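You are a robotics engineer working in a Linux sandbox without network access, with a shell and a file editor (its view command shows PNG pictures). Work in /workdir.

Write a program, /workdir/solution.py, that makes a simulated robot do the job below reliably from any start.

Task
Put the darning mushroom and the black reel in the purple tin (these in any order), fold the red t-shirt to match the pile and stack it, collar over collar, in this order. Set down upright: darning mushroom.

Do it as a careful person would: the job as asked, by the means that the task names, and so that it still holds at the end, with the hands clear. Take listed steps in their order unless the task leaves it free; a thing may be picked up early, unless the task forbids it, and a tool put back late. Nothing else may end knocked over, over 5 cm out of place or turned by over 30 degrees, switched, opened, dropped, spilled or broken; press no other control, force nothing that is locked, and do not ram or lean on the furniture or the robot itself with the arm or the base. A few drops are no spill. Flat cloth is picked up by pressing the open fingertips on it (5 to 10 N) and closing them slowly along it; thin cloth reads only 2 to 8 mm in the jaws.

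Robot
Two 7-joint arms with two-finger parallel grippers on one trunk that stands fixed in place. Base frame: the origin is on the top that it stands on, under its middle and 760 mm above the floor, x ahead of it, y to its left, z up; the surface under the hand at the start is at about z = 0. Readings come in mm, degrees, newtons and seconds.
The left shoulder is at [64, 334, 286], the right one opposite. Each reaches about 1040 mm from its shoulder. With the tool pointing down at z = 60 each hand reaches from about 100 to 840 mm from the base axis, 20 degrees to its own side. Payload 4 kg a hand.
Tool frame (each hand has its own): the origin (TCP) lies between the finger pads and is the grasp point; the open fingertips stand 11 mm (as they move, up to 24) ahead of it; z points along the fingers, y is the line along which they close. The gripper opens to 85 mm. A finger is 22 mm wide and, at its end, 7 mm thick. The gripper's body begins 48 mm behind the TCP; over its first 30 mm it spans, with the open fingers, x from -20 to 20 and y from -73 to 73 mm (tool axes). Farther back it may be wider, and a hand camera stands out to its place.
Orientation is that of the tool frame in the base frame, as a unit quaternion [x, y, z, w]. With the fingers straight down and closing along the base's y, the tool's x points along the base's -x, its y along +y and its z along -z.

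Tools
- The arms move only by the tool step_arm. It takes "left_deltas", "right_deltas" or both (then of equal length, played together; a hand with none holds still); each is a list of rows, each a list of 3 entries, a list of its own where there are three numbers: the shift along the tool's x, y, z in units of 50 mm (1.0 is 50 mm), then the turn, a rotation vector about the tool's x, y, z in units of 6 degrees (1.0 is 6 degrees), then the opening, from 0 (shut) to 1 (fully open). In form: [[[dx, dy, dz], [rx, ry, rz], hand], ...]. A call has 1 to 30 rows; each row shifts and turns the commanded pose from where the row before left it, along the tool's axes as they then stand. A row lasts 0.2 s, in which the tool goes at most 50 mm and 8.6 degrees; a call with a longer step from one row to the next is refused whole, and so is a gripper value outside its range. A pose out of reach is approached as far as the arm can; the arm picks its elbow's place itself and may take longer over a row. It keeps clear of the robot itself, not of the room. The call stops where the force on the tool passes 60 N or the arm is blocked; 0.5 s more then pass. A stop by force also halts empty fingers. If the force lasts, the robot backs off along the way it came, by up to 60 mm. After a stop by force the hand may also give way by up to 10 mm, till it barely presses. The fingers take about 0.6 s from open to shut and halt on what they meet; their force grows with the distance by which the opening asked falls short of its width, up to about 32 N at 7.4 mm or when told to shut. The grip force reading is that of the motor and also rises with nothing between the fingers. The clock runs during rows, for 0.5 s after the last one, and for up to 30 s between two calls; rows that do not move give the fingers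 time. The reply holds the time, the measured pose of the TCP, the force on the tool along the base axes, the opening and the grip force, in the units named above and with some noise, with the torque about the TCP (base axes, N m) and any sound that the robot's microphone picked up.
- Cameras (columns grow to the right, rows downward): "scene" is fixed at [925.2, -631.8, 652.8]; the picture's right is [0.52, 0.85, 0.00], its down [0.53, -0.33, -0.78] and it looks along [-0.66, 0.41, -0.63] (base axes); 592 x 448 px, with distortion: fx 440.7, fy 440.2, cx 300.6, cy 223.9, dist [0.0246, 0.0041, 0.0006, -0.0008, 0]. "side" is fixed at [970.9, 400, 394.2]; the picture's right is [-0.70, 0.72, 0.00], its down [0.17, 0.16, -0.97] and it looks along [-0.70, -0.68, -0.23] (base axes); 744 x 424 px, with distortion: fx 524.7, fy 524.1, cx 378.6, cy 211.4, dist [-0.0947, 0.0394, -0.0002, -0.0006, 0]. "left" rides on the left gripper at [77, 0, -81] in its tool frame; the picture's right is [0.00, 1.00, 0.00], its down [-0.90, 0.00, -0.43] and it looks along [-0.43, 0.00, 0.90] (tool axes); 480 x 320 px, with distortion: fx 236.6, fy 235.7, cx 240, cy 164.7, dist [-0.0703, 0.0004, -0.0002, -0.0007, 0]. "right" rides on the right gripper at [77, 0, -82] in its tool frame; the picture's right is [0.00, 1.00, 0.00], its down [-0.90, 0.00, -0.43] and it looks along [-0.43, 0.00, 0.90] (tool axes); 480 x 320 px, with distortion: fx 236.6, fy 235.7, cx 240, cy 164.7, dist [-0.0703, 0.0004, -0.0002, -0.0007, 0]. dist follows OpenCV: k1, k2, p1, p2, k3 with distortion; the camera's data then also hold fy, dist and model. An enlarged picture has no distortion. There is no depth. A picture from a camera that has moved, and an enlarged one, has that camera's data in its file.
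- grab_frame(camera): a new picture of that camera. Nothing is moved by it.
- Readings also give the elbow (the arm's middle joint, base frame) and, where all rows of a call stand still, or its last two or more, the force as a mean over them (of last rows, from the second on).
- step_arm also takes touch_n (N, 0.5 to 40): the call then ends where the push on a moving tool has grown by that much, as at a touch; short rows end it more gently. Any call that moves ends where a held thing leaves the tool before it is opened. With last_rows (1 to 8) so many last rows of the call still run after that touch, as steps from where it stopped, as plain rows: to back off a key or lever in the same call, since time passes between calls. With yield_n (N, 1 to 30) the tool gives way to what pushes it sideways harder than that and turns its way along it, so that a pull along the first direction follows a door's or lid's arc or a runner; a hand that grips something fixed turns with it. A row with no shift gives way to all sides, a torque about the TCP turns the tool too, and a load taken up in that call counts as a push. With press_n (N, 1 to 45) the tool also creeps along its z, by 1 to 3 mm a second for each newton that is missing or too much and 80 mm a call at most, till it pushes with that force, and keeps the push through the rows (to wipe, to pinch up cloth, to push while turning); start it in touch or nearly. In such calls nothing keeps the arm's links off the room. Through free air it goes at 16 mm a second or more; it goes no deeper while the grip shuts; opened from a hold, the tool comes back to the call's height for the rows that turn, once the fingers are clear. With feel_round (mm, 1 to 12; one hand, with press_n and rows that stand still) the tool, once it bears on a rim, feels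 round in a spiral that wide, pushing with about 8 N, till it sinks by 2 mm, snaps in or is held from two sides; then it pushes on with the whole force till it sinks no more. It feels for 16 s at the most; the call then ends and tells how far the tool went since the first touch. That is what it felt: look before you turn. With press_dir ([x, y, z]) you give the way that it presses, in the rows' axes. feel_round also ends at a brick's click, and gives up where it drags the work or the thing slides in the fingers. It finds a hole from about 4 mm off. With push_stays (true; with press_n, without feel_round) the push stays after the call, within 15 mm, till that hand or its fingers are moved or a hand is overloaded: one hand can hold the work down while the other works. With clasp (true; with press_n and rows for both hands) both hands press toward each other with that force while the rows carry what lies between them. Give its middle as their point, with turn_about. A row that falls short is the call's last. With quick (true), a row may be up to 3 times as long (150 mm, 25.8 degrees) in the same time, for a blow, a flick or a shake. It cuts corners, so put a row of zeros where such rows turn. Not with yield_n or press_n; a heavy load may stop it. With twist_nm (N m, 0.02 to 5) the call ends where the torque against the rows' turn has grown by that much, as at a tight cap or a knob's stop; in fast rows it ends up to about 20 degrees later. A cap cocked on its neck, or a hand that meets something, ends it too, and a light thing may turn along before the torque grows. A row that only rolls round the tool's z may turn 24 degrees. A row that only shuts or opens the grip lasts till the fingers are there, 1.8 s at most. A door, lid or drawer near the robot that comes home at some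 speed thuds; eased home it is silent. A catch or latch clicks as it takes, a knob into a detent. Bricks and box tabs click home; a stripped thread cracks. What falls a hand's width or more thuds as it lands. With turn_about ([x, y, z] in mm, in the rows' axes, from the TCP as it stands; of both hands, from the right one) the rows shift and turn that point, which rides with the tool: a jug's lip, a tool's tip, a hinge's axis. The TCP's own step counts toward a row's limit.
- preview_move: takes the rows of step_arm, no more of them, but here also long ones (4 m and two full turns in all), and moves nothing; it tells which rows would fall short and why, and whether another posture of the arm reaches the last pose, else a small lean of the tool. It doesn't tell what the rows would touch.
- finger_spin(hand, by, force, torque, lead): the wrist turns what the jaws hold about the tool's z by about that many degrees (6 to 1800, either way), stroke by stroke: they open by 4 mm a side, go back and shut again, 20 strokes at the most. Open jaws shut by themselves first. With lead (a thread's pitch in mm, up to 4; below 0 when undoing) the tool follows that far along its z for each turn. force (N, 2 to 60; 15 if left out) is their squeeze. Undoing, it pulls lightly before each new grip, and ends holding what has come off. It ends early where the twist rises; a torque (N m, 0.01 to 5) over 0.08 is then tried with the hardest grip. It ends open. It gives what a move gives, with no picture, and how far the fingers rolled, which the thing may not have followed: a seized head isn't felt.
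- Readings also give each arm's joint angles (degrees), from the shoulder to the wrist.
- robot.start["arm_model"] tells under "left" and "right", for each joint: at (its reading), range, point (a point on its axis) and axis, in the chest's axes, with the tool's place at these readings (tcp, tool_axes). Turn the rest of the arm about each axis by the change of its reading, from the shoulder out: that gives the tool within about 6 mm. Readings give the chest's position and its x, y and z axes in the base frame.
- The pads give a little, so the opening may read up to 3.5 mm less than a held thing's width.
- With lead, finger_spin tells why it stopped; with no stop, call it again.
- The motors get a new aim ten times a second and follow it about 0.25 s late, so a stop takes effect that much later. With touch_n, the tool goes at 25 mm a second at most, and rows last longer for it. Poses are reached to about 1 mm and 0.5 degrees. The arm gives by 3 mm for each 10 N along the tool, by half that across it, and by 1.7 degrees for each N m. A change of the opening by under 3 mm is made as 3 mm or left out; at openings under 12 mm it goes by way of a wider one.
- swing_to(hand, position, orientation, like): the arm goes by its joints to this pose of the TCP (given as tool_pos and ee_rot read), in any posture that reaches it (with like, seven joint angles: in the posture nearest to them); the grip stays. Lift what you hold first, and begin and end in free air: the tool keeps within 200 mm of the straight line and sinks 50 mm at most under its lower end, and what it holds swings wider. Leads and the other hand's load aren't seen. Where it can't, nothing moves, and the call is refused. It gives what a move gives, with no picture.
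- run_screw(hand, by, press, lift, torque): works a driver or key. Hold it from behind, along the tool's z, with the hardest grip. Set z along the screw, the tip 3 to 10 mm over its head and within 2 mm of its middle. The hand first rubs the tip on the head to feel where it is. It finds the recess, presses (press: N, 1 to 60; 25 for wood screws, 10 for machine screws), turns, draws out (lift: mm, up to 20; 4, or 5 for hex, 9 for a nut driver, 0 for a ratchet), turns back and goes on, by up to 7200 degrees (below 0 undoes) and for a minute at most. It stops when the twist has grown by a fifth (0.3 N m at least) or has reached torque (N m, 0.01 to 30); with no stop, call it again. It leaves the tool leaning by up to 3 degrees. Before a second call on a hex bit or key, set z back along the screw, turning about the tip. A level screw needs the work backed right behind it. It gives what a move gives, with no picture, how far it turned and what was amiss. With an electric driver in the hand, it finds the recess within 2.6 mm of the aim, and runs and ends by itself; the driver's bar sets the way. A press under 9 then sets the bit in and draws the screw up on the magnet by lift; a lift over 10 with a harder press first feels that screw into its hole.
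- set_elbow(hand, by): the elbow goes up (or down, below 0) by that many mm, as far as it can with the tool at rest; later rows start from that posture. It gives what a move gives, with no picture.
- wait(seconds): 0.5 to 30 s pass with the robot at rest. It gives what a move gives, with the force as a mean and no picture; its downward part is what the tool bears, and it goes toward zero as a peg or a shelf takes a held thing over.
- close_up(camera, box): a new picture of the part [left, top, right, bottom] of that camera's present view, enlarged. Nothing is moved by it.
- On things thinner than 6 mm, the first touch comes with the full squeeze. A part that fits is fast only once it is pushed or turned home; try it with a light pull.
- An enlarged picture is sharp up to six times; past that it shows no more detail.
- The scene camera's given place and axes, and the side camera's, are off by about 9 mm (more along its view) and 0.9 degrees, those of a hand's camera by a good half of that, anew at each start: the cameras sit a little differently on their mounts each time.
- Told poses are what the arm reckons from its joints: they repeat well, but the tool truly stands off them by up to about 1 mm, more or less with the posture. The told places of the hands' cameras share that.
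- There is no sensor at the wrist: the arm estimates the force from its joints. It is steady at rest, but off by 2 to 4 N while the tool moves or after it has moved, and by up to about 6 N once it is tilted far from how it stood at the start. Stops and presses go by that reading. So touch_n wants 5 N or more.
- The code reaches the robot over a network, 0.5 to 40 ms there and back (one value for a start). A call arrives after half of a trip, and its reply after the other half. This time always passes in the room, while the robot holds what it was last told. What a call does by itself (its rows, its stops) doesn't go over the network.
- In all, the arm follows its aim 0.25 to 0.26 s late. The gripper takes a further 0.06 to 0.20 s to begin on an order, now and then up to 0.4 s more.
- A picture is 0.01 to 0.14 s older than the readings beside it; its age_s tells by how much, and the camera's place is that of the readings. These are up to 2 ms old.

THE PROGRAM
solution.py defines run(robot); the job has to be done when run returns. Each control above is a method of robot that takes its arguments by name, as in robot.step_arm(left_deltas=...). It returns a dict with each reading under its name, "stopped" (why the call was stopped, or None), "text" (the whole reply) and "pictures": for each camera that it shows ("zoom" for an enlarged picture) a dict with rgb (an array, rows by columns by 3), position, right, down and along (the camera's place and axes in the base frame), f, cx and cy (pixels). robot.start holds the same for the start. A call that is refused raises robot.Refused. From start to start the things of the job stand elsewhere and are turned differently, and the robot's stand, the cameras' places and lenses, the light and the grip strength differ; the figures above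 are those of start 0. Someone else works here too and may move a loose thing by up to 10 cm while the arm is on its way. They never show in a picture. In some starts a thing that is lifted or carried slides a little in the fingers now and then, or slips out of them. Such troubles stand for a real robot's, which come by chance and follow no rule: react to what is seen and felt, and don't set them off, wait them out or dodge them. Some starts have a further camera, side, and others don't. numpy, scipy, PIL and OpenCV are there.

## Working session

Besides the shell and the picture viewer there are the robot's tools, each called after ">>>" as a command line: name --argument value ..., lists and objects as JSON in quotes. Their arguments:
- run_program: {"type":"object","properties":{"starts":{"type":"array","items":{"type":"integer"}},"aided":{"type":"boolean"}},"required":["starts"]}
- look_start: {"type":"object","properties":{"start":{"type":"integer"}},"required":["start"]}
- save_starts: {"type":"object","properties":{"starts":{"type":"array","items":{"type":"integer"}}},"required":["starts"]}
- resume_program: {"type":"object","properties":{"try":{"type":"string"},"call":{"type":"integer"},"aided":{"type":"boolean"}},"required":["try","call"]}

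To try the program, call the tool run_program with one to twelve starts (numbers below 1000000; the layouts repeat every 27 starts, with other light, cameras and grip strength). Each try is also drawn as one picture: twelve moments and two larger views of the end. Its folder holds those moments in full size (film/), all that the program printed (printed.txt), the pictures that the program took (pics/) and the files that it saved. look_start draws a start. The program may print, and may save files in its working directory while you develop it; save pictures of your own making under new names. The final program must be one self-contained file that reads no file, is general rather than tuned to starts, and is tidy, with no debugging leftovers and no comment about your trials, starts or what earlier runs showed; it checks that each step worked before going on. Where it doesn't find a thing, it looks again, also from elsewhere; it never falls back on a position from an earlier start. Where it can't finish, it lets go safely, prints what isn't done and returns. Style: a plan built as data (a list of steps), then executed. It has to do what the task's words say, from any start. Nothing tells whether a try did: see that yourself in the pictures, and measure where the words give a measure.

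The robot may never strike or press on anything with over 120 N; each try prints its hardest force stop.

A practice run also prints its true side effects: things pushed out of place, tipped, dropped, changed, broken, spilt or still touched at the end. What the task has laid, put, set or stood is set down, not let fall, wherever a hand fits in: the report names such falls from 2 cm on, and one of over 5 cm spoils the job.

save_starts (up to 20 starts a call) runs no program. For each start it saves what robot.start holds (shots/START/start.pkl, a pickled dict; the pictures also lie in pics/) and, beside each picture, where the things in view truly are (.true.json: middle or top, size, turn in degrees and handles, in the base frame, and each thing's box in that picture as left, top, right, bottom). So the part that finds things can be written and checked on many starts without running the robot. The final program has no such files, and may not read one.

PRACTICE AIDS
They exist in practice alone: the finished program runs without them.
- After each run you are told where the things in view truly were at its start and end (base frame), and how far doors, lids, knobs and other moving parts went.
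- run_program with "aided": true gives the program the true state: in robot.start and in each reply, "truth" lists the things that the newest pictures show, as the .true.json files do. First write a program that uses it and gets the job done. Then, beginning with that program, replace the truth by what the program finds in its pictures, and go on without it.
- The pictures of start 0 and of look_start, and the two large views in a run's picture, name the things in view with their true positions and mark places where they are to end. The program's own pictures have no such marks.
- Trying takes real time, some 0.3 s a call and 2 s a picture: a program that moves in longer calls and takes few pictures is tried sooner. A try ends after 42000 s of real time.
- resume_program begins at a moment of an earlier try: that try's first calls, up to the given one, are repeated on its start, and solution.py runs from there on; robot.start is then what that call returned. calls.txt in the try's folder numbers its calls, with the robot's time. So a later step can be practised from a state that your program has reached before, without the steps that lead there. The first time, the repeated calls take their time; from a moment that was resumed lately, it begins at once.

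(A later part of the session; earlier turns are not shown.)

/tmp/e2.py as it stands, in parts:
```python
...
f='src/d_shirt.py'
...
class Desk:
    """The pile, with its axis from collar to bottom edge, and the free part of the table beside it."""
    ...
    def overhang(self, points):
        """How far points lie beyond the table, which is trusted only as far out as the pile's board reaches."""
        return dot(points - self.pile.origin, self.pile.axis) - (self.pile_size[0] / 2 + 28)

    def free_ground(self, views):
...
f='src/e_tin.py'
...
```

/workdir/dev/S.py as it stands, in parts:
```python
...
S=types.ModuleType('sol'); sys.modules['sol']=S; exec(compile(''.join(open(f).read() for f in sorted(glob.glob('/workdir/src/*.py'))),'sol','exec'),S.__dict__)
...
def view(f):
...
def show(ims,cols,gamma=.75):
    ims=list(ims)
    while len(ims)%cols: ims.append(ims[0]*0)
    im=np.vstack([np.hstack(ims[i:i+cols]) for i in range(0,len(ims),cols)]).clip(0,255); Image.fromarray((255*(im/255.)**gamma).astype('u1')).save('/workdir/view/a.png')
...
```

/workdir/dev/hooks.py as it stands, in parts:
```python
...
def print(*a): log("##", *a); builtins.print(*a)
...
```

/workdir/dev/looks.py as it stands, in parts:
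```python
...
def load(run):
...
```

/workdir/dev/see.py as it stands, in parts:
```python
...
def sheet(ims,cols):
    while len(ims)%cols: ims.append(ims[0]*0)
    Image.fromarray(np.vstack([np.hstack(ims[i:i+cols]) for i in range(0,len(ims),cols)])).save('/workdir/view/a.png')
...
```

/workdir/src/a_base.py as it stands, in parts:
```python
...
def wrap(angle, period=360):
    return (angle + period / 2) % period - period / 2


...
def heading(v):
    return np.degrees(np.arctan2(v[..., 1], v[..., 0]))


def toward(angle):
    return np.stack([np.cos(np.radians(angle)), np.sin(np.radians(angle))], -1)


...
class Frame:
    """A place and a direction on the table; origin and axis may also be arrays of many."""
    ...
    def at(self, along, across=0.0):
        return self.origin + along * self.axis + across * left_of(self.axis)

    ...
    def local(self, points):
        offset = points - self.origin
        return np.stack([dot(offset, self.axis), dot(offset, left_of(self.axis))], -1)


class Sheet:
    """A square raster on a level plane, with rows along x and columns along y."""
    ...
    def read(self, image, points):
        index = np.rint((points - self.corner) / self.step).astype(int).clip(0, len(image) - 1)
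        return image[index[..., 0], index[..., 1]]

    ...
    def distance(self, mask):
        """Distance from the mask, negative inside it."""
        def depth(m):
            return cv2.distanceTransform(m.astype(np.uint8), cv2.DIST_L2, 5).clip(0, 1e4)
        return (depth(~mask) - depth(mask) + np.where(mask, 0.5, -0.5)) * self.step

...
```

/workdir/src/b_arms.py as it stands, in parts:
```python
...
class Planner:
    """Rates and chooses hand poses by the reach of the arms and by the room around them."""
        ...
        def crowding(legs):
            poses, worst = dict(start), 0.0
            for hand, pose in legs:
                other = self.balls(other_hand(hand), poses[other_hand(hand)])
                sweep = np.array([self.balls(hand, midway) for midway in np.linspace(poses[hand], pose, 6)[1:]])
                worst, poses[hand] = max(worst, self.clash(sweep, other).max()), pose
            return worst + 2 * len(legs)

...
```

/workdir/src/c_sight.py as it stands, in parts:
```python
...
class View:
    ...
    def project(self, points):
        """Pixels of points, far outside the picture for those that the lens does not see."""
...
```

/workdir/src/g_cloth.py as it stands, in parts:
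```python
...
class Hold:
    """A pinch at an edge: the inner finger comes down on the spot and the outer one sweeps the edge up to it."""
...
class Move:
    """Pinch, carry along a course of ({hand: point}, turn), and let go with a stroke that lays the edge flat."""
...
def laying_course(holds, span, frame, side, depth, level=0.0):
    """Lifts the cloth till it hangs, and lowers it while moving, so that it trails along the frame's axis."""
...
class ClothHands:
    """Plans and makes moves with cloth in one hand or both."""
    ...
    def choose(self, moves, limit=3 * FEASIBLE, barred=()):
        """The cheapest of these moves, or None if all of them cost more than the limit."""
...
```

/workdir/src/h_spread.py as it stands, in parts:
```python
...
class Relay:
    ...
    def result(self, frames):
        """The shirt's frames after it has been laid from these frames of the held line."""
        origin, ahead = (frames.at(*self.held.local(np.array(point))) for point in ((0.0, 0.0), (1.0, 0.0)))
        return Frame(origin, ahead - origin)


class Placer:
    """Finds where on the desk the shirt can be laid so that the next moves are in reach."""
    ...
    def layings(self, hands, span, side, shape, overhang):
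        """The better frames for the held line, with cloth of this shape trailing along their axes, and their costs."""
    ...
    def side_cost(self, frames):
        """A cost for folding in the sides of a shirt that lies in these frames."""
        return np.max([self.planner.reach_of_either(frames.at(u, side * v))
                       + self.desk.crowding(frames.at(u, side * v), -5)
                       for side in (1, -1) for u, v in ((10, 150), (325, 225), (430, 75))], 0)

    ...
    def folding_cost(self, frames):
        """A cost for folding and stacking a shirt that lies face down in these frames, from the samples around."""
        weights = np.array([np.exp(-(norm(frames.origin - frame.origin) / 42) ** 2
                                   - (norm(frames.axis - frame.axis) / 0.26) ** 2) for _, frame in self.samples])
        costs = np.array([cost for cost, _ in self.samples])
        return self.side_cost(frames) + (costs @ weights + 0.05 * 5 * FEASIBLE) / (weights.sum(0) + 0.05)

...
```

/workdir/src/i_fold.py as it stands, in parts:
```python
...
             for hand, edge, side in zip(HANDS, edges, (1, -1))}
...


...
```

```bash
            if move is None:
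                raise Trouble("the shirt lies out of reach")
            self.last = move
        raise Trouble("the shirt does not come to lie flat")


E
cat > src/i_fold.py <<'E'
# ---------------------------------------------------------------- folding and stacking

FOLD_HOLD, COLLAR_INSET, HEM_SHORT, FRONT_SEAM = 66.0, 36.0, 18.0, 0.06


def hem_move(frame, edges, top):
    """Turns the hem, which the hands meet this far along the frame, over to just short of the top."""
    holds = {hand: Hold(frame.at(edge + INSET, side * FOLD_HOLD), frame.axis, 4, leeway=20)
             for hand, edge, side in zip(HANDS, edges, (1, -1))}
    landings = {hand: frame.at(top - HEM_SHORT - INSET, side * FOLD_HOLD) for hand, side in zip(HANDS, (1, -1))}
    return Move(holds, folding_course(holds, landings, 22), STROKE * frame.axis)


def stack_move(frame, edges, crease, top, desk, face=1):
    """Lifts the folded shirt by its shoulders and lays it face up on the pile, the crease first."""
    holds, pile = {}, desk.pile
    for hand, side in zip(HANDS, (face, -face)):
        spot = frame.at(edges[side < 0] - COLLAR_INSET, side * FOLD_HOLD)
        holds[hand] = Hold(spot, -frame.axis, 8, desk.level(frame.at(top - 100)), leeway=15, inset=COLLAR_INSET)
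    depth = np.mean(edges) - COLLAR_INSET - crease
    line = Frame(pile.at((top - crease) / 2 - depth), pile.axis)
    course = laying_course(holds, 2 * FOLD_HOLD, line, 1, depth, PILE_TOP + 10)
    return Move(holds, course, -(STROKE + 8) * pile.axis, corners_of(pile, *desk.pile_size))


class Shirt:
    """Spreads, folds and stacks the red t-shirt; its frame runs from the middle of the hem to the collar."""

    def __init__(self, eyes, desk):
        self.eyes, self.desk, self.hands = eyes, desk, ClothHands(eyes)
        self.spreader = Spreader(self)
        self.expected = ring(desk.shirt_place, 140)
        self.frame = self.hand = self.view = None

    def look(self, z=5.0):
        self.hand, self.view, sheet, mask = self.eyes.inspect(is_red, z, 0.2 * SHIRT_AREA, self.expected)
        cloth = Cloth(sheet, mask, self.view.from_above(sheet, z)[0])
        self.expected = cloth.outline[::len(cloth.outline) // 14]
        return cloth

    def shows_front(self, frame, z=5.0):
        collar = corners_of(Frame(frame.at(NAPE[0] - 45), frame.axis), 170, 200)
        close = self.eyes.close_up(self.hand, self.view, at_level(collar, z))
        return neckline(close, Frame(frame.at(NAPE[0]), frame.axis), z, is_red) > FRONT_SEAM

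    def handle(self, moves, cloth, limit):
        move = self.hands.make(moves, cloth, limit)
        if move and move.outcome is not None:
            self.expected = move.outcome
        return move

    def spread(self):
        self.frame = self.spreader.spread()

    def flap_holds(self, cloth, side):
        """Holds on what lies beyond the side crease: the sleeve and the hem's corner, or else the farthest bulge."""
        along, across = (self.frame.local(cloth.outline) * [1, side]).T
        beyond = across - self.desk.pile_size[1] / 2

        def hold(u):
            edge = across[np.abs(along - u) < 7].max()
            return Hold(self.frame.at(u, side * (edge - INSET + 2)), -side * left_of(self.frame.axis))

        if beyond.max() < 15:
            return []
        corner, sleeve = (across - along).argmax(), np.where(along > 240, across - 0.2 * np.abs(along - 325), 0).argmax()
        if beyond[corner] > 25 and beyond[sleeve] > 25:
            return [hold(along[sleeve]), hold(along[corner] + 15)]
        farthest = along[beyond > beyond.max() - 4]
        return [hold(max(np.median(farthest), along[corner] + 15))]

    def flap_move(self, holds):
        landings = {}
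        for hand, hold in holds.items():
            along, across = self.frame.local(hold.spot)
            landings[hand] = self.frame.at(along, np.sign(across) * self.desk.pile_size[1] - across)
        return Move(holds, folding_course(holds, landings, 14), STROKE * next(iter(holds.values())).inward)

    def check_length(self, cloth):
        (hem, _), (top, _) = cloth.extent(self.frame)
        if abs(hem - 10) > 40 or abs(top - NECK[0] + 5) > 35:
            raise Untidy("the shirt has shifted")

    def fold_side(self, side):
        for _ in range(5):
            cloth = self.look()
            self.check_length(cloth)
            holds = self.flap_holds(cloth, side)
            if not holds:
                return
            both = [self.flap_move(dict(zip(HANDS, order))) for order in itertools.permutations(holds, 2)]
            single = [self.flap_move({hand: holds[0]}) for hand in HANDS]
            if not (self.handle(both, cloth, 1.5 * FEASIBLE) or self.handle(single, cloth, 6 * FEASIBLE)):
                raise Untidy("a side of the shirt lies out of reach")
        raise Untidy("a side of the shirt does not stay folded in")

    def folded(self, cloth, length):
        """Sets the frame on the folded shirt's middle line; gives its lower and upper end, if it is square."""
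        inner = cloth.sheet.distance(opened(cloth.mask, 10)) < 1
        box = rectangle(cloth.sheet, inner)[0]
        axis = toward(heading(self.frame.axis) + wrap(heading(box.axis) - heading(self.frame.axis), 90))
        self.frame = Frame(box.origin - axis * self.frame.local(box.origin)[0], axis)
        least, most = cloth.extent(self.frame)
        size = most - least
        if (np.abs(size - [length, self.desk.pile_size[1]]) > [0.1 * length, 22]).any():
            raise Untidy("the folded shirt is not of the pile's size")
        if cloth.sheet.area(cloth.mask) < 0.84 * size.prod():
            raise Untidy("the folded shirt is not square")
        return least[0], most[0]

    def edges(self, cloth, end):
        """How far along the frame the left and the right pinch meet the lower (-1) or upper (1) end."""
        along, across = self.frame.local(cloth.points).T
        return [end * (end * along[np.abs(across - side * FOLD_HOLD) < 10]).max() for side in (1, -1)]

    def fold_hem(self):
        cloth = self.look(8)
        if np.ptp(cloth.extent(self.frame)[:, 0]) > 0.75 * NECK[0]:
            top = self.folded(cloth, NECK[0] - 10)[1]
            if not self.handle([hem_move(self.frame, self.edges(cloth, -1), top)], cloth, 6 * FEASIBLE):
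                raise Untidy("the hem lies out of reach")
            cloth = self.look(12)
        self.folded(cloth, self.desk.pile_size[0])

    def stack(self):
        if not self.desk.level(self.expected.mean(0)):
            self.desk.find_pile(corners_of(self.desk.pile, *self.desk.pile_size))
            self.expected = corners_of(Frame(self.frame.at(330), self.frame.axis), *self.desk.pile_size)
            self.put_on_pile(self.look(12), 1)
        pile, half = self.desk.pile, self.desk.pile_size / 2
        for attempt in range(3):
            cloth = self.look(PILE_TOP + 10)
            self.frame = Frame(pile.at(NECK[0] - half[0]), -pile.axis)
            if np.abs(cloth.extent(pile) - [-half, half]).max() < 16 + 3 * attempt:
                self.folded(cloth, self.desk.pile_size[0])
                return
            if attempt < 2:
                self.put_on_pile(cloth, -1)
        raise Untidy("the shirt does not lie square on the pile")

    def put_on_pile(self, cloth, face):
        crease, top = self.folded(cloth, self.desk.pile_size[0])
        if not self.handle([stack_move(self.frame, self.edges(cloth, 1), crease, top, self.desk, face)], cloth, 6 * FEASIBLE):
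            raise Untidy("the folded shirt cannot be carried to the pile")


E
cat > src/j_job.py <<'E'
# ---------------------------------------------------------------- the job

class Job:
    """The robot's parts, and what has been found of the things."""

    def __init__(self, robot):
        self.arms = Arms(robot, Planner(robot.start))
        self.eyes = Eyes(robot, self.arms)
        self.tin = self.shirt = None

    def find_tin(self):
        self.tin = Tin(self.eyes)

    def survey_desk(self):
        desk = Desk(self.eyes, self.tin)
        self.arms.planner.heights = desk.heights
        self.shirt = Shirt(self.eyes, desk)

    def let_go(self):
        """Lowers whatever the hands may hold till they touch, opens them and raises them."""
        arms = self.arms
        holding = [hand for hand in HANDS if arms.pose[hand][GAP] == 0 and arms.gap(hand) > HELD_GAP]
        with suppress(Trouble):
            if holding:
                arms.carry([{hand: moved(arms.pose[hand], up=min(0, 90 - arms.pose[hand][2])) for hand in holding}])
                arms.move({hand: moved(arms.pose[hand], up=min(0, 15 - arms.pose[hand][2])) for hand in holding},
                          step=5, touch_n=6)
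        for hand in HANDS:
            with suppress(Trouble):
                if arms.pose[hand][GAP] < 40:
                    arms.shift([hand], gap=42)
                if arms.pose[hand][2] < 110:
                    arms.shift([hand], up=110 - arms.pose[hand][2])


@dataclass
class Step:
    """A part of the job; the plan goes on without one that is not needed by those after it."""
    name: str
    action: object
    tries: int = 5
    needed: bool = True


SPREAD = Step("spread the shirt face down", lambda job: job.shirt.spread(), 8)
PLAN = [
    Step("calibrate the hand cameras", lambda job: job.eyes.calibrate()),
    Step("find the tin", lambda job: job.find_tin()),
    Step("stand the darning mushroom in the tin", lambda job: job.tin.stow(MUSHROOM), needed=False),
    Step("stand the black reel in the tin", lambda job: job.tin.stow(REEL), needed=False),
    Step("survey the desk", lambda job: job.survey_desk()),
    SPREAD,
    Step("fold in the shirt's left side", lambda job: job.shirt.fold_side(1)),
    Step("fold in the shirt's right side", lambda job: job.shirt.fold_side(-1)),
    Step("fold up the shirt's hem", lambda job: job.shirt.fold_hem()),
    Step("stack the shirt on the pile", lambda job: job.shirt.stack()),
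]


def run(robot):
    job, index, failures, undone = Job(robot), 0, [0] * len(PLAN), []
    while index < len(PLAN):
        step = PLAN[index]
        try:
            step.action(job)
            index += 1
        except (Trouble, robot.Refused) as trouble:
            print(f"{step.name}: {trouble}")
            job.let_go()
            failures[index] += 1
            if failures[index] < step.tries:
                index = PLAN.index(SPREAD) if isinstance(trouble, Untidy) else index
            else:
                end = len(PLAN) if step.needed else index + 1
                undone, index = undone + [left.name for left in PLAN[index:end]], end
    print("not done: " + "; ".join(undone) if undone else "all steps are done")
E
cat > /tmp/e3.py <<'E'
import sys; sys.path.insert(0,'/workdir/dev')
from ed import *
f='dev/hooks.py'
cut(f,'''    def step_arm(s, **kw):''','''    def keep(s''','''    def report(s, r, hands, what, t, goals):
        DEV["time"] = r["time"]; parts = []
        for h in hands:
            parts.append(f"{h[0]} {ints(DEV['job'].arms.measured(h, 0)[:6])} F{ints(r[h + '_ft_force'])} g{r[h + '_finger_gap']} j{ints(r[h + '_joint angles'])}".replace(", ", " "))
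        log(f"  . {DEV['tag']} t={r['time']} {what} [{time.time() - t:.0f}s]", " | ".join(parts), goals)
        for l in r["text"].split("\\n"):
            if l and not l.startswith(("left_", "right_", "time", "chest")) and "joints allow" not in l: log("  !", l[:260])
    def step_arm(s, **kw):
        if time.time() - DEV["t0"] > DEV.get("limit", 8400): raise RuntimeError("dev time limit")
        t = time.time(); r = s.r.step_arm(**kw); DEV["job"].arms.reply = r
        s.report(r, [h for h in HANDS if h + "_deltas" in kw], f"n{len(kw.get('left_deltas') or kw.get('right_deltas'))}", t, "")
        return r
    def swing_to(s, **kw):
        t = time.time()
        try: r = s.r.swing_to(**kw)
        except s.Refused as e: log("  ! swing refused", kw["hand"], ints(kw["position"]), ints(kw["like"]), str(e)[:200]); raise
        DEV["job"].arms.reply = r; s.report(r, [kw["hand"]], "swing", t, "like" + str(ints(kw["like"])).replace(", ", " "))
        return r
    def preview_move(s, **kw):
        try: r = s.r.preview_move(**kw)
        except s.Refused as e: log("  ! preview refused", str(e)[:200]); raise
        log("  PREVIEW", len(kw.get('left_deltas') or kw.get('right_deltas')), r["text"][:420].replace("\\n", " / ")); return r
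''')
sub(f,'''        if DEV["job"]: p["pose"]''','''        cam = name.lstrip("z"); p["gains"] = DEV["job"].eyes.gains[cam]; p["offset"] = np.array(DEV["job"].eyes.offsets.get(cam, np.zeros(3)))
        if DEV["job"]: p["pose"]''')
sub(f,'def after_desk(r, d, eyes):','def after_desk(r, d, eyes, tin):')
cut(f,'''hook(Cloth, "fit_pattern"''','''hook(Placer, "end_cost"''','''hook(Eyes, "calibrate", "cal", after=lambda r, e: log("CAL", {h: ints(o) for h, o in e.offsets.items()}))
hook(Cloth, "recognise", after=lambda r, c: log("LIE", r[0] and (LIES.index(r[0]), ints(r[1].origin), ints(heading(r[1].axis)), round(float(c.fit(r[0])[0]), 1), list(c.corners(*r)))))
def after_verdict(r, s, c, f):
    e = PATTERN_SHEET.read(LIES[0].errors, f.local(c.outline))
    log("VERDICT", r, f"rough {c.roughness(f):.2f} (mean {e.mean():.1f} p96 {np.percentile(e, 96):.0f} ridges {c.ridges():.2f}) side {s.placer.side_cost(f):.1f} end {s.placer.end_cost(f):.1f} least {s.placer.least_cost:.1f}")
hook(Spreader, "can_be_folded", after=after_verdict)
_neckline = neckline
def neckline(view, nape, z, colour):
    r = _neckline(view, nape, z, colour); log("NECK", DEV["file"], round(float(r), 3), "true face", true_face() if colour is is_red else "")
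    if colour is is_red: note(nape=(nape.origin, nape.axis), z=z, face=true_face())
    if MOCK: return float(true_face() == -1) if colour is is_red else float(nape.axis @ MOCK_COLLAR > 0)
    return r
hook(Shirt, "shows_front", "face")
def before_folded(s, c, length): log("FOLDED", ints(length), ints(c.extent(s.frame)), "pile", ints(c.extent(s.desk.pile)), "area", ints(c.sheet.area(c.mask) / 100), "ridges", round(float(c.ridges()), 2))
hook(Shirt, "folded", before=before_folded, after=lambda r, s, c, length: log("   ->", ints(s.frame.origin), ints(heading(s.frame.axis)), ints(c.extent(s.frame)), "fill", round(float(c.sheet.area(c.mask) / np.ptp(c.extent(s.frame), axis=0).prod()), 2)))
hook(Shirt, "stack", after=lambda r, s: (s.shows_front(Frame(s.frame.at(s.folded(s.look(PILE_TOP + 10), 229)[1] - NECK[0]), s.frame.axis), PILE_TOP + 12)))
hook(Placer, "__init__", after=lambda r, p, *a: log("PLACER cpu", round(DEV["cpu"], 1), "least", round(float(p.least_cost), 1)))
''')
sub(f,'''hook(ClothHands, "perform", "carry")''','''hook(ClothHands, "perform", "carry")
hook(ClothHands, "get_ready", "ready", after=lambda r, *a: r or log("NOT READY"))''')
sub(f,'''for _n in ("drags", "untanglings", "relayings")''','''for _n in ("drags", "relayings")''')
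f='dev/mock.py'
sub(f,'''    def cam(s,c):''','''    def swing_to(s,hand,position,orientation,like):
        R=Rot.from_quat(orientation); q,e,a=s.arm[hand].ik(np.array(position),R.as_matrix(),np.radians(like),40)
        if e>3 or a>2: raise s.Refused(f'no posture {e:.0f} {a:.0f}')
        s.q[hand]=q; s.cmd[hand]=np.array(position),R; s.t+=1.5
        return s.step_arm(**{hand+'_deltas':[[[0,0,0],[0,0,0],s.gap[hand]/85]]})
    def preview_move(s,left_deltas=None,right_deltas=None):
        txt=''
        for h,rows in(('left',left_deltas),('right',right_deltas)):
            p,R=s.cmd[h]; q=s.q[h]; bad=[]
            for k,(d,w,g) in enumerate(rows or []):
                p=p+R.apply(np.array(d)*50); R=R*Rot.from_rotvec(np.array(w)*6,degrees=True); q,e,a=s.arm[h].ik(p,R.as_matrix(),q,10)
                if e>3 or a>2: bad.append((k+1,e,a))
            if bad: txt+=f"{h} hand would fall short: row {', '.join(str(b[0]) for b in bad)} (row {bad[0][0]}: joint; short by {bad[0][1]:.1f} mm and {bad[0][2]:.1f} degrees)\\n"
        return dict(text=txt or 'every row is in reach')
    def cam(s,c):''')
sub(f,'''HALF=np.array([(0,155),(260,155),(243,191),(305,245),(365,162),(408,57),(394,28),(388,0)],float)''','''HALF=np.array([(0,158),(266,160),(256,200),(335,248),(392,165),(440,54),(426,28),(423,0)],float)''')
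sub(f,'np.arange(0,410,19.)','np.arange(0,440,19.)')
sub(f,'((0,155),(0,-155),(305,-245),(305,245),(388,0))','((0,158),(0,-158),(335,-248),(335,248),(423,0))')
sub(f,'''    m=Mock(i,eval(sys.argv[2]) if len(sys.argv)>2 else 'heap'); t=time.time()''','''    m=Mock(i,eval(sys.argv[2]) if len(sys.argv)>2 else 'heap'); mod.MOCK_COLLAR=m.D[0]@[-1,0]; t=time.time()''')
sub('dev/classes.py',"S.Cloth(S.Sheet(d['centre'],440,2.),d['mask'])","S.Cloth(S.Sheet(d['centre'],440,2.),d['mask'],d['rgb'].astype('f4'))")
E
python3 /tmp/e3.py; rm dev/x1.py dev/x2.py; ./build.sh dev/hooks.py; export OMP_NUM_THREADS=1 OPENBLAS_NUM_THREADS=1; (timeout 550 python3 dev/mock.py 0 "(20,1)" > /tmp/m0.txt 2>&1 &) ; timeout 550 python3 dev/mock.py 1 "(20,-1)" 2>&1 | tail -20; sleep 5; tail -20 /tmp/m0.txt
```

```text
spread the shirt face down: the shirt does not come to lie flat
spread the shirt face down: the shirt does not come to lie flat
spread the shirt face down: the shirt does not come to lie flat
spread the shirt face down: the shirt does not come to lie flat
spread the shirt face down: the shirt does not come to lie flat
spread the shirt face down: the shirt does not come to lie flat
spread the shirt face down: the shirt does not come to lie flat
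spread the shirt face down: the shirt does not come to lie flat
not done: spread the shirt face down; fold in the shirt's left side; fold in the shirt's right side; fold up the shirt's hem; stack the shirt on the pile
sim 4930 calls 2351 wall 546 {'short': np.float64(8.529180531483837), 'near': np.float64(108.78276091190753)}
fold in the shirt's left side: a side of the shirt does not stay folded in
spread the shirt face down: the shirt does not come to lie flat
spread the shirt face down: the shirt does not come to lie flat
spread the shirt face down: the shirt does not come to lie flat
spread the shirt face down: the shirt does not come to lie flat
spread the shirt face down: the shirt does not come to lie flat
spread the shirt face down: the shirt does not come to lie flat
spread the shirt face down: the shirt does not come to lie flat
spread the shirt face down: a hand did not reach its pose
not done: spread the shirt face down; fold in the shirt's left side; fold in the shirt's right side; fold up the shirt's hem; stack the shirt on the pile
sim 4753 calls 2286 wall 487 {'short': np.float64(30.69052370768452), 'near': np.float64(89.0284081766383)}
```

```bash
cd /workdir; grep -v "^  \." mock/m_start0/log.txt | cut -c1-230 | head -90; grep -v "^  \." mock/m_start1/log.txt | grep -v -E "^(FIND|TIN|CORR)" | cut -c1-230 | head -50
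```

```text
CAL {'left': [0, 0, 0], 'right': [0, 0, 0]}
TIN p005_things_left.pkl [311, -192] -45 true None None
FIND p006_things_zleft.pkl darning mushroom True [200, -119] 0.95 true [np.float64(199.0), np.float64(-119.0), np.float64(9.0)] 0
FIND p007_things_zleft.pkl black reel True [221, -47] 0.9 true [np.float64(221.0), np.float64(-47.0), np.float64(9.0)] 0
FIND p008_approach_left.pkl darning mushroom True [197, -119] 0.91 true [np.float64(199.0), np.float64(-119.0), np.float64(9.0)] 0
TIN p009_stow_left.pkl [313, -192] -45 true None None
FIND p010_stow_left.pkl darning mushroom True [333, -214] 0.86 true [np.float64(336.0), np.float64(-214.0), np.float64(11.0)] 0
TIN p011_things_left.pkl [311, -190] -45 true None None
FIND p012_things_zleft.pkl black reel True [221, -47] 0.91 true [np.float64(221.0), np.float64(-47.0), np.float64(9.0)] 0
FIND p013_things_zleft.pkl darning mushroom True [335, -213] 0.88 true [np.float64(336.0), np.float64(-214.0), np.float64(11.0)] 0
FIND p014_approach_left.pkl black reel True [221, -47] 0.89 true [np.float64(221.0), np.float64(-47.0), np.float64(9.0)] 0
TIN p015_stow_left.pkl [311, -190] -45 true None None
FIND p016_stow_left.pkl black reel True [289, -168] 0.92 true [np.float64(288.0), np.float64(-168.0), np.float64(11.0)] 0
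NECK p020_pile_zleft.pkl 0.0 true face 
NECK p020_pile_zleft.pkl 0.04 true face 
DESK [442, -11] 46 [235, 194] true None None places 1049
PLACER cpu 10.9 least 14.4
LOOK p026_look_left.pkl t=57.0 wall=19 spread 0.99 truth [[441, -282, 0], [549, -579, 0], [895, -549, 0], [725, -83, 0], [893, -286, 0]] 0 0
LIE (0, [495, -430], 20, 0.1, [('hem', 1), ('hem', -1), ('cuff', 1), ('cuff', -1)])
NECK p027_face_zleft.pkl -0.0 true face 1
VERDICT True rough 0.08 (mean 0.1 p96 1 ridges 0.00) side 1.8 end 18.0 least 14.4
STEP fold_side 1
LOOK p031_look_left.pkl t=65.8 wall=22 spread 0.99 truth [[441, -282, 0], [549, -579, 0], [895, -549, 0], [725, -83, 0], [893, -286, 0]] 0 0
CHOSE None cpu 0.2
CHOSE cost 0.2 span 0 right [751, -118] in -70 -> [825, -325, 17] stroke -70 cpu 0.0
  PREVIEW 11 every row is in reach
CORR p032_pinch_right.pkl [-15, 11]
LOOK p036_look_right.pkl t=93.2 wall=24 spread 0.84 truth [[456, -278, 0], [549, -579, 0], [895, -549, 0], [823, -308, 0], [893, -286, 0]] 0 0
CHOSE None cpu 0.0
CHOSE cost 0.0 span 0 right [476, -295] in -70 -> [501, -363, 14] stroke -70 cpu 0.0
  PREVIEW 11 every row is in reach
CORR p037_pinch_right.pkl [0, 0]
LOOK p041_look_right.pkl t=118.0 wall=26 spread 0.81 truth [[483, -342, 0], [549, -579, 0], [895, -549, 0], [816, -299, 0], [893, -286, 0]] 0 0
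CHOSE None cpu 0.0
CHOSE cost 0.0 span 0 right [564, -290] in -70 -> [572, -311, 14] stroke -70 cpu 0.0
  PREVIEW 11 every row is in reach
CORR p042_pinch_right.pkl [0, 1]
LOOK p046_look_right.pkl t=142.8 wall=27 spread 0.79 truth [[483, -342, 0], [549, -579, 0], [895, -549, 0], [816, -299, 0], [893, -286, 0]] 0 0
CHOSE None cpu 0.0
CHOSE cost 0.0 span 0 right [660, -272] in -70 -> [657, -263, 14] stroke -70 cpu 0.0
  PREVIEW 11 every row is in reach
CORR p047_pinch_right.pkl [0, 1]
LOOK p051_look_right.pkl t=167.6 wall=29 spread 0.79 truth [[483, -342, 0], [549, -579, 0], [895, -549, 0], [816, -299, 0], [893, -286, 0]] 0 0
CHOSE None cpu 0.0
CHOSE cost 0.0 span 0 right [672, -263] in -70 -> [672, -263, 14] stroke -70 cpu 0.0
  PREVIEW 11 every row is in reach
CORR p052_pinch_right.pkl [0, 0]
## fold in the shirt's left side: a side of the shirt does not stay folded in
LOOK p056_look_right.pkl t=192.9 wall=31 spread 0.79 truth [[483, -342, 0], [549, -579, 0], [895, -549, 0], [816, -299, 0], [893, -286, 0]] 0 0
LIE (8, [497, -436], 20, 3.4, [('hem', -1), ('cuff', -1)])
NECK p057_face_zright.pkl 0.0 true face 1
TRY relayings
CHOSE None cpu 0.0
CHOSE None cpu 0.0
TRY drags
CHOSE cost 4.5 span 0 right [825, -216] in -121 -> [621, -698, 11] stroke -80 cpu 0.2
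  PREVIEW 24 every row is in reach
CORR p058_pinch_right.pkl [0, 0]
LOOK p059_look_right.pkl t=220.0 wall=33 spread 0.16 truth [[570, -286, 0], [620, -245, 0], [593, -282, 0], [612, -562, 0], [596, -563, 0]] 0 0
LIE None
CHOSE cost 1.7 span 470 left [602, -237] in -124 -> [749, -154, 16] right [622, -676] in 80 -> [830, -617, 16] stroke 10 cpu 0.2
  PREVIEW 19 every row is in reach
CORR p060_pinch_left.pkl [1, 1]
CORR p061_pinch_right.pkl [0, 0]
STRETCH 470 -> 436
LOOK p062_look_right.pkl t=249.5 wall=36 spread 0.54 truth [[503, -365, 0], [756, -174, 0], [535, -374, 0], [703, -616, 0], [726, -575, 0]] 0 0
LIE (4, [868, -237], -131, 9.0, [('hem', -1), ('cuff', 1), ('cuff', -1)])
TRY relayings
CHOSE cost 19.4 span 339 left [736, -193] in -76 -> [344, -400, 16] right [527, -365] in -3 -> [562, -660, 10] stroke -140 cpu 0.4
  PREVIEW 24 every row is in reach
CORR p063_pinch_left.pkl [1, 1]
CORR p064_pinch_right.pkl [0, 0]
STRETCH 339 -> 272
LOOK p066_look_right.pkl t=283.4 wall=40 spread 0.73 truth [[555, -612, 0], [380, -413, 0], [636, -200, 0], [784, -380, 0], [734, -234, 0]] 0 0
LIE (8, [428, -523], 44, 5.3, [('hem', 1), ('hem', -1)])
NECK p067_face_zright.pkl -0.0 true face -1
TRY relayings
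CHOSE cost 19.1 span 292 left [393, -422] in 44 -> [671, -178, 14] right [548, -607] in 44 -> [859, -402, 17] stroke 40 cpu 0.5
  PREVIEW 22 every row is in reach
CORR p068_pinch_left.pkl [0, 0]
CORR p069_pinch_right.pkl [0, -1]
STRETCH 292 -> 252
LOOK p070_look_right.pkl t=315.1 wall=43 spread 0.68 truth [[851, -388, 0], [658, -227, 0], [408, -436, 0], [577, -580, 0], [522, -544, 0]] 0 0
LIE (1, [708, -566], 129, 4.5, [('hem', 1), ('cuff', -1)])
TRY relayings
CHOSE None cpu 0.0
CHOSE cost 3.4 span 470 left [671, -212] in -125 -> [685, -93, 17] right [410, -425] in 28 -> [846, -535, 15] stroke 20 cpu 0.4
  PREVIEW 20 every row is in reach
CORR p071_pinch_left.pkl [0, 0]
CORR p072_pinch_right.pkl [-1, 0]
CAL {'left': [0, 0, 0], 'right': [0, 0, 0]}
NECK p020_pile_zleft.pkl 0.0 true face 
NECK p020_pile_zleft.pkl 0.036 true face 
DESK [403, 279] 1 [236, 192] true None None places 886
PLACER cpu 11.5 least 18.5
LOOK p026_look_left.pkl t=68.2 wall=21 spread 0.97 truth [[199, -338, 0], [91, -41, 0], [375, 158, 0], [545, -308, 0], [543, -45, 0]] 0 0
LIE (0, [144, -190], 20, 0.3, [('hem', 1), ('hem', -1), ('cuff', 1), ('cuff', -1)])
NECK p027_face_zleft.pkl -0.0 true face -1
TRY relayings
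CHOSE cost 9.8 span 339 left [531, -285] in 159 -> [435, 114, 12] right [209, -307] in 110 -> [117, -2, 13] stroke 110 cpu 0.8
  PREVIEW 22 every row is in reach
STRETCH 339 -> 329
LOOK p033_look_left.pkl t=107.7 wall=26 spread 0.80 truth [[121, -26, 0], [222, -290, 0], [445, -282, 0], [447, 96, 0], [542, -118, 0]] 0 0
LIE (3, [145, -163], 7, 4.3, [('hem', 1), ('hem', -1), ('cuff', 1)])
NECK p034_face_zleft.pkl -0.0 true face 1
TRY relayings
CHOSE cost 6.3 span 292 left [143, -18] in -57 -> [182, 73, 17] right [233, -279] in 7 -> [82, -201, 15] stroke 160 cpu 0.4
  PREVIEW 24 every row is in reach
STRETCH 292 -> 282
LOOK p038_look_right.pkl t=141.2 wall=30 spread 0.75 truth [[172, 49, 0], [77, -203, 0], [379, -309, 0], [506, -44, 0], [468, -220, 0]] 0 0
LIE (2, [162, -83], -21, 5.9, [('hem', 1), ('hem', -1)])
TRY relayings
CHOSE cost 8.1 span 292 left [195, 43] in -56 -> [182, 73, 14] right [108, -195] in -21 -> [82, -201, 17] stroke 160 cpu 0.4
  PREVIEW 24 every row is in reach
STRETCH 292 -> 256
LOOK p043_look_right.pkl t=176.9 wall=34 spread 0.70 truth [[212, 11, 0], [120, -212, 0], [361, -299, 0], [537, -79, 0], [456, -294, 0]] 0 0
LIE (9, [119, -82], -28, 7.6, [('hem', 1), ('hem', -1), ('cuff', 1)])
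TRY relayings
CHOSE cost 5.8 span 292 left [185, 13] in -28 -> [182, 73, 13] right [108, -204] in -63 -> [82, -201, 17] stroke 160 cpu 0.4
  PREVIEW 24 every row is in reach
STRETCH 292 -> 238
LOOK p046_look_right.pkl t=208.8 wall=37 spread 0.65 truth [[192, 29, 0], [103, -188, 0], [380, -255, 0], [521, -64, 0], [459, -223, 0]] 0 0
LIE (1, [278, -304], 73, 7.6, [('hem', -1), ('cuff', 1)])
TRY relayings
CHOSE None cpu 0.0
CHOSE cost 2.5 span 470 left [189, 32] in -51 -> [516, 75, 10] right [426, -286] in 133 -> [516, -395, 13] stroke 0 cpu 0.8
  PREVIEW 20 every row is in reach
STRETCH 470 -> 402
LOOK p049_look_right.pkl t=238.7 wall=41 spread 0.47 truth [[514, 36, 0], [214, -69, 0], [346, -365, 0], [241, -145, 0], [419, -358, 0]] 0 0
LIE None
CHOSE cost 1.3 span 470 left [238, -74] in -11 -> [516, 75, 10] right [493, -356] in 172 -> [516, -395, 16] stroke 0 cpu 1.1
  PREVIEW 20 every row is in reach
STRETCH 470 -> 384
LOOK p052_look_right.pkl t=268.8 wall=44 spread 0.74 truth [[219, 17, 0], [486, 38, 0], [375, -289, 0], [231, -321, 0], [418, -348, 0]] 0 0
LIE (8, [361, 53], -83, 4.0, [('hem', 1), ('hem', -1), ('cuff', -1)])
NECK p053_face_zright.pkl 0.001 true face -1
TRY relayings
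CHOSE cost 3.2 span 292 left [241, -8] in -83 -> [182, 73, 12] right [498, 25] in -156 -> [82, -201, 20] stroke 160 cpu 0.3
  PREVIEW 24 every row is in reach
STRETCH 292 -> 269
```

```bash
cd /workdir; cat dev/t_place.py; ls runs/011_start1/*.pkl | head -8; ls runs/011_start0/*.pkl | head -8
```

```text
import sys,os,types,time; sys.path.insert(0,'/workdir/dev')
from mock import *
i=int(sys.argv[1]); os.makedirs('/tmp/tp',exist_ok=True); os.chdir('/tmp/tp')
S=types.ModuleType('sol'); sys.modules['sol']=S; exec(compile(''.join(open(f).read() for f in sorted(glob.glob('/workdir/src/*.py'))),'sol','exec'),S.__dict__)
m=Mock(i); job=S.Job(m); job.survey(); sh=job.shirt; P=sh.spreader.placer; H=sh.hands
I=lambda v:np.rint(v).astype(int).tolist(); D=lambda p:I(m.toD(np.asarray(p))); A=lambda v:I(S.wrap(S.heading(v)-45*(m.lay=='B')))
def cloth_of(fr,poly):
    sheet=S.Sheet(fr.at(200),440,2.); return S.Cloth(sheet,sheet.fill([fr.at(u,v) for u,v in poly]))
def folds(fr):
    sh.frame=fr; out=[]
    c=cloth_of(fr,S.PATTERN)
    for side in(1,-1):
        holds=sh.flap_holds(c,side)
        t=H.choose([sh.flap_move(dict(zip(S.HANDS,o))) for o in S.itertools.permutations(holds,2)],99)
        o=[H.choose([sh.flap_move({h:hold}) for h in S.HANDS],99) for hold in holds]
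        out.append('side[%s|%s]'%(t and round(t.cost),' '.join(str(x and round(x.cost)) for x in o)))
    got=[]; sh.handle=lambda mv,c:got.append(round(mv.cost)); job.desk.find_pile=lambda *a:0
    for poly,f in(([(0,95),(408,95),(408,-95),(0,-95)],sh.fold_hem),([(179,95),(408,95),(408,-95),(179,-95)],sh.stack)):
        sh.look=lambda *a:cloth_of(fr,poly)
        try: f()
        except S.Trouble: got.append(None)
    return ' '.join(out)+f' hem,stack {got}'
t=time.time()
for r in P.relays:
    if r.pair[0][1]==-1 and r.pair[0][0]==r.pair[1][0] and 0: continue
    rk=P.rankings[r]; c,fr=rk[0]; res=r.result(fr)
    holds={h:S.Hold(fr.at(150,r.side*r.span/2*w),S.unit(fr.axis-w*r.side*S.left_of(fr.axis))) for h,w in zip(S.HANDS,(1,-1))}
    mv=H.choose(sh.spreader.laying(holds,r.span,r.side,r.shape,[(0,fr)]),99)
    print(' '.join(f'{n[0]}{s:+d}' for n,s in r.pair),'f%+d'%r.face,'rank %.1f'%c,'lay',mv and round(mv.cost),'held',D(fr.origin),A(fr.axis),'shirt',D(res.origin),A(res.axis),'quick %.1f'%P.folding_cost(res),folds(res) if r.face==1 and P.folding_cost(res)<15 else '')
print(time.time()-t)
for h in S.HANDS: print(h,[(round(c,1),D(f.origin),A(f.axis)) for c,f in P.line_frames(h)[:2]])
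for span,shape in((460,S.LONG_SHAPE),(290,S.DEEP_SHAPE)):
    for side in(1,-1): print(span,side,[(round(c,1),D(f.origin),A(f.axis)) for c,f in P.sheet_frames(span,side,shape)[:2]])
runs/011_start1/p000_desk_scene.pkl
runs/011_start1/p001_desk_scene.pkl
runs/011_start1/p002_pile_left.pkl
runs/011_start1/p003_pile_zleft.pkl
runs/011_start1/p004_desk_right.pkl
runs/011_start1/p005_desk_right.pkl
runs/011_start1/p006_start_scene.pkl
runs/011_start1/p007_things_left.pkl
runs/011_start0/p000_desk_scene.pkl
runs/011_start0/p001_desk_scene.pkl
runs/011_start0/p002_pile_left.pkl
runs/011_start0/p003_pile_zleft.pkl
runs/011_start0/p004_desk_right.pkl
runs/011_start0/p005_desk_right.pkl
runs/011_start0/p006_start_scene.pkl
runs/011_start0/p007_things_left.pkl
```

```bash
cd /workdir; cat > dev/t_place.py <<'E'
# t_place.py START: placement costs on the real desk map of run 011 (pictures re-used)
import sys,os,types,time; sys.path.insert(0,'/workdir/dev')
from S import *
def setup(i,run='011'):
    st=pickle.load(open(f'/workdir/shots/{i}/start.pkl','rb')); pl=S.Planner(st); r=f'/workdir/runs/{run}_start{i}'
    N=pickle.load(open(r+'/desk.note','rb')); views=[view(f) for f in sorted(glob.glob(r+'/p00[0-6]_*.pkl')) if f.split('_')[-1][:-4] in S.HANDS and ('desk' in f or 'pile' in f)]
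    d=S.Desk.__new__(S.Desk); d.eyes=types.SimpleNamespace(planner=pl,arms=None); d.pile=S.Frame(*N['pile']); d.pile_size=N['size']
    t=[v.T['purple tin'] for v in views if 'purple tin' in v.T][0]; d.tin=types.SimpleNamespace(frame=S.Frame(np.array(t['centre'][:2]),S.toward(t['yaw'])))
    d.sheet=S.Sheet(N['corner']+800,800,4.); free=d.free_ground(views); d.clearances=d.sheet.distance(~free&(d.overhang(d.sheet.points)<-10)); d.places=d.sheet.points[::6,::6][free[::6,::6]]
    pl.heights=d.heights; H=S.ClothHands(d.eyes); return d,H,views
if __name__=='__main__':
  ims=[]
  for i in map(int,sys.argv[1:]):
    d,H,views=setup(i); t=time.time(); P=S.Placer(d,H); print('start',i,'cpu',round(time.time()-t),'least',round(P.least_cost,1))
    a0=S.heading(d.pile.axis); I=lambda v:np.rint(v).astype(int).tolist(); D=lambda p:I(d.pile.local(p)+[404,280]); A=lambda v:I(S.wrap(S.heading(v)-a0))
    def parts(fr):
        c=lambda m:m and round(m.cost,1)
        return f"crowd {max(d.crowding(fr.at(u,s*v),-5) for s in(1,-1) for u,v in ((10,150),(325,225),(430,75))):.1f} side {P.side_cost(fr):.1f} hem {c(H.choose([S.hem_move(fr,(0,0),440)],99))} stack {c(H.choose([S.stack_move(fr,(433,433),212,440,d)],99))}"
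    for c,fr in sorted(P.samples,key=lambda s:s[0]+P.side_cost(s[1]))[:5]: print('  sample',D(fr.origin),A(fr.axis),parts(fr))
    u,w=np.meshgrid(np.arange(-450,250,1.5),np.arange(-800,200,1.5),indexing='ij'); G=d.pile.at(u[...,None],w[...,None])
    im=np.zeros(G.shape[:2]+(3,),'f4')
    for v in views[::-1]:
        px=v.project(np.dstack([G,np.zeros(u.shape)])).astype('f4'); ok=cv2.remap(1-v.hidden,px,None,cv2.INTER_NEAREST)>0; im[ok]=cv2.remap(v.rgb,px,None,cv2.INTER_LINEAR)[ok]
    im[np.abs(d.sheet.read(d.clearances,G))<2.5]=(0,255,0); im[np.abs(d.overhang(G))<1]=(0,255,255); im=np.ascontiguousarray(im.clip(0,255).astype('u1'))
    for k,r in enumerate(sorted(P.relays,key=lambda r:P.rankings[r][0][0])[:9]):
        c,fr=P.rankings[r][0]; res=r.result(fr); frames,cost=P.layings(S.HANDS,r.span,r.side,r.shape,-10); lay=cost[((frames.origin==fr.origin)&(frames.axis==fr.axis)).all(1)][0]
        holds={h:S.Hold(fr.at(150,r.side*r.span/2*w),fr.axis) for h,w in zip(S.HANDS,(1,-1))}
        mv=H.choose([S.Move(holds,S.laying_course(holds,r.span,fr,r.side,r.shape[:,0].max()),-34*fr.axis)],99)
        print(' '.join(f'{n[0]}{s:+d}' for n,s in r.pair),'f%+d'%r.face,'rank %.1f'%c,'laying %.1f'%lay,'crowd %.1f'%max(d.crowding(fr.at(u,v),-10) for u,v in r.shape),'real',mv and round(mv.cost),'shirt',D(res.origin),A(res.axis),'quick %.1f'%P.folding_cost(res),parts(res) if r.finishes and P.folding_cost(res)<25 else '')
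        if k<2: cv2.polylines(im,[np.rint((d.pile.local(np.array([res.at(*p) for p in S.PATTERN]))+[450,800])[:,::-1]/1.5).astype('i4')],True,[(255,255,0),(255,0,255)][k],1)
    ims.append(im)
  show(ims,len(ims))
E
python3 dev/t_place.py 1 0 11
```

```text
Traceback (most recent call last):
  File "/workdir/dev/t_place.py", line 14, in <module>
    d,H,views=setup(i); t=time.time(); P=S.Placer(d,H); print('start',i,'cpu',round(time.time()-t),'least',round(P.least_cost,1))
              ~~~~~^^^
  File "/workdir/dev/t_place.py", line 8, in setup
    t=[v.T['purple tin'] for v in views if 'purple tin' in v.T][0]; d.tin=types.SimpleNamespace(frame=S.Frame(np.array(t['centre'][:2]),S.toward(t['yaw'])))
      ~~~~~~~~~~~~~~~~~~~~~~~~~~~~~~~~~~~~~~~~~~~~~~~~~~~~~~~~~^^^
IndexError: list index out of range
```

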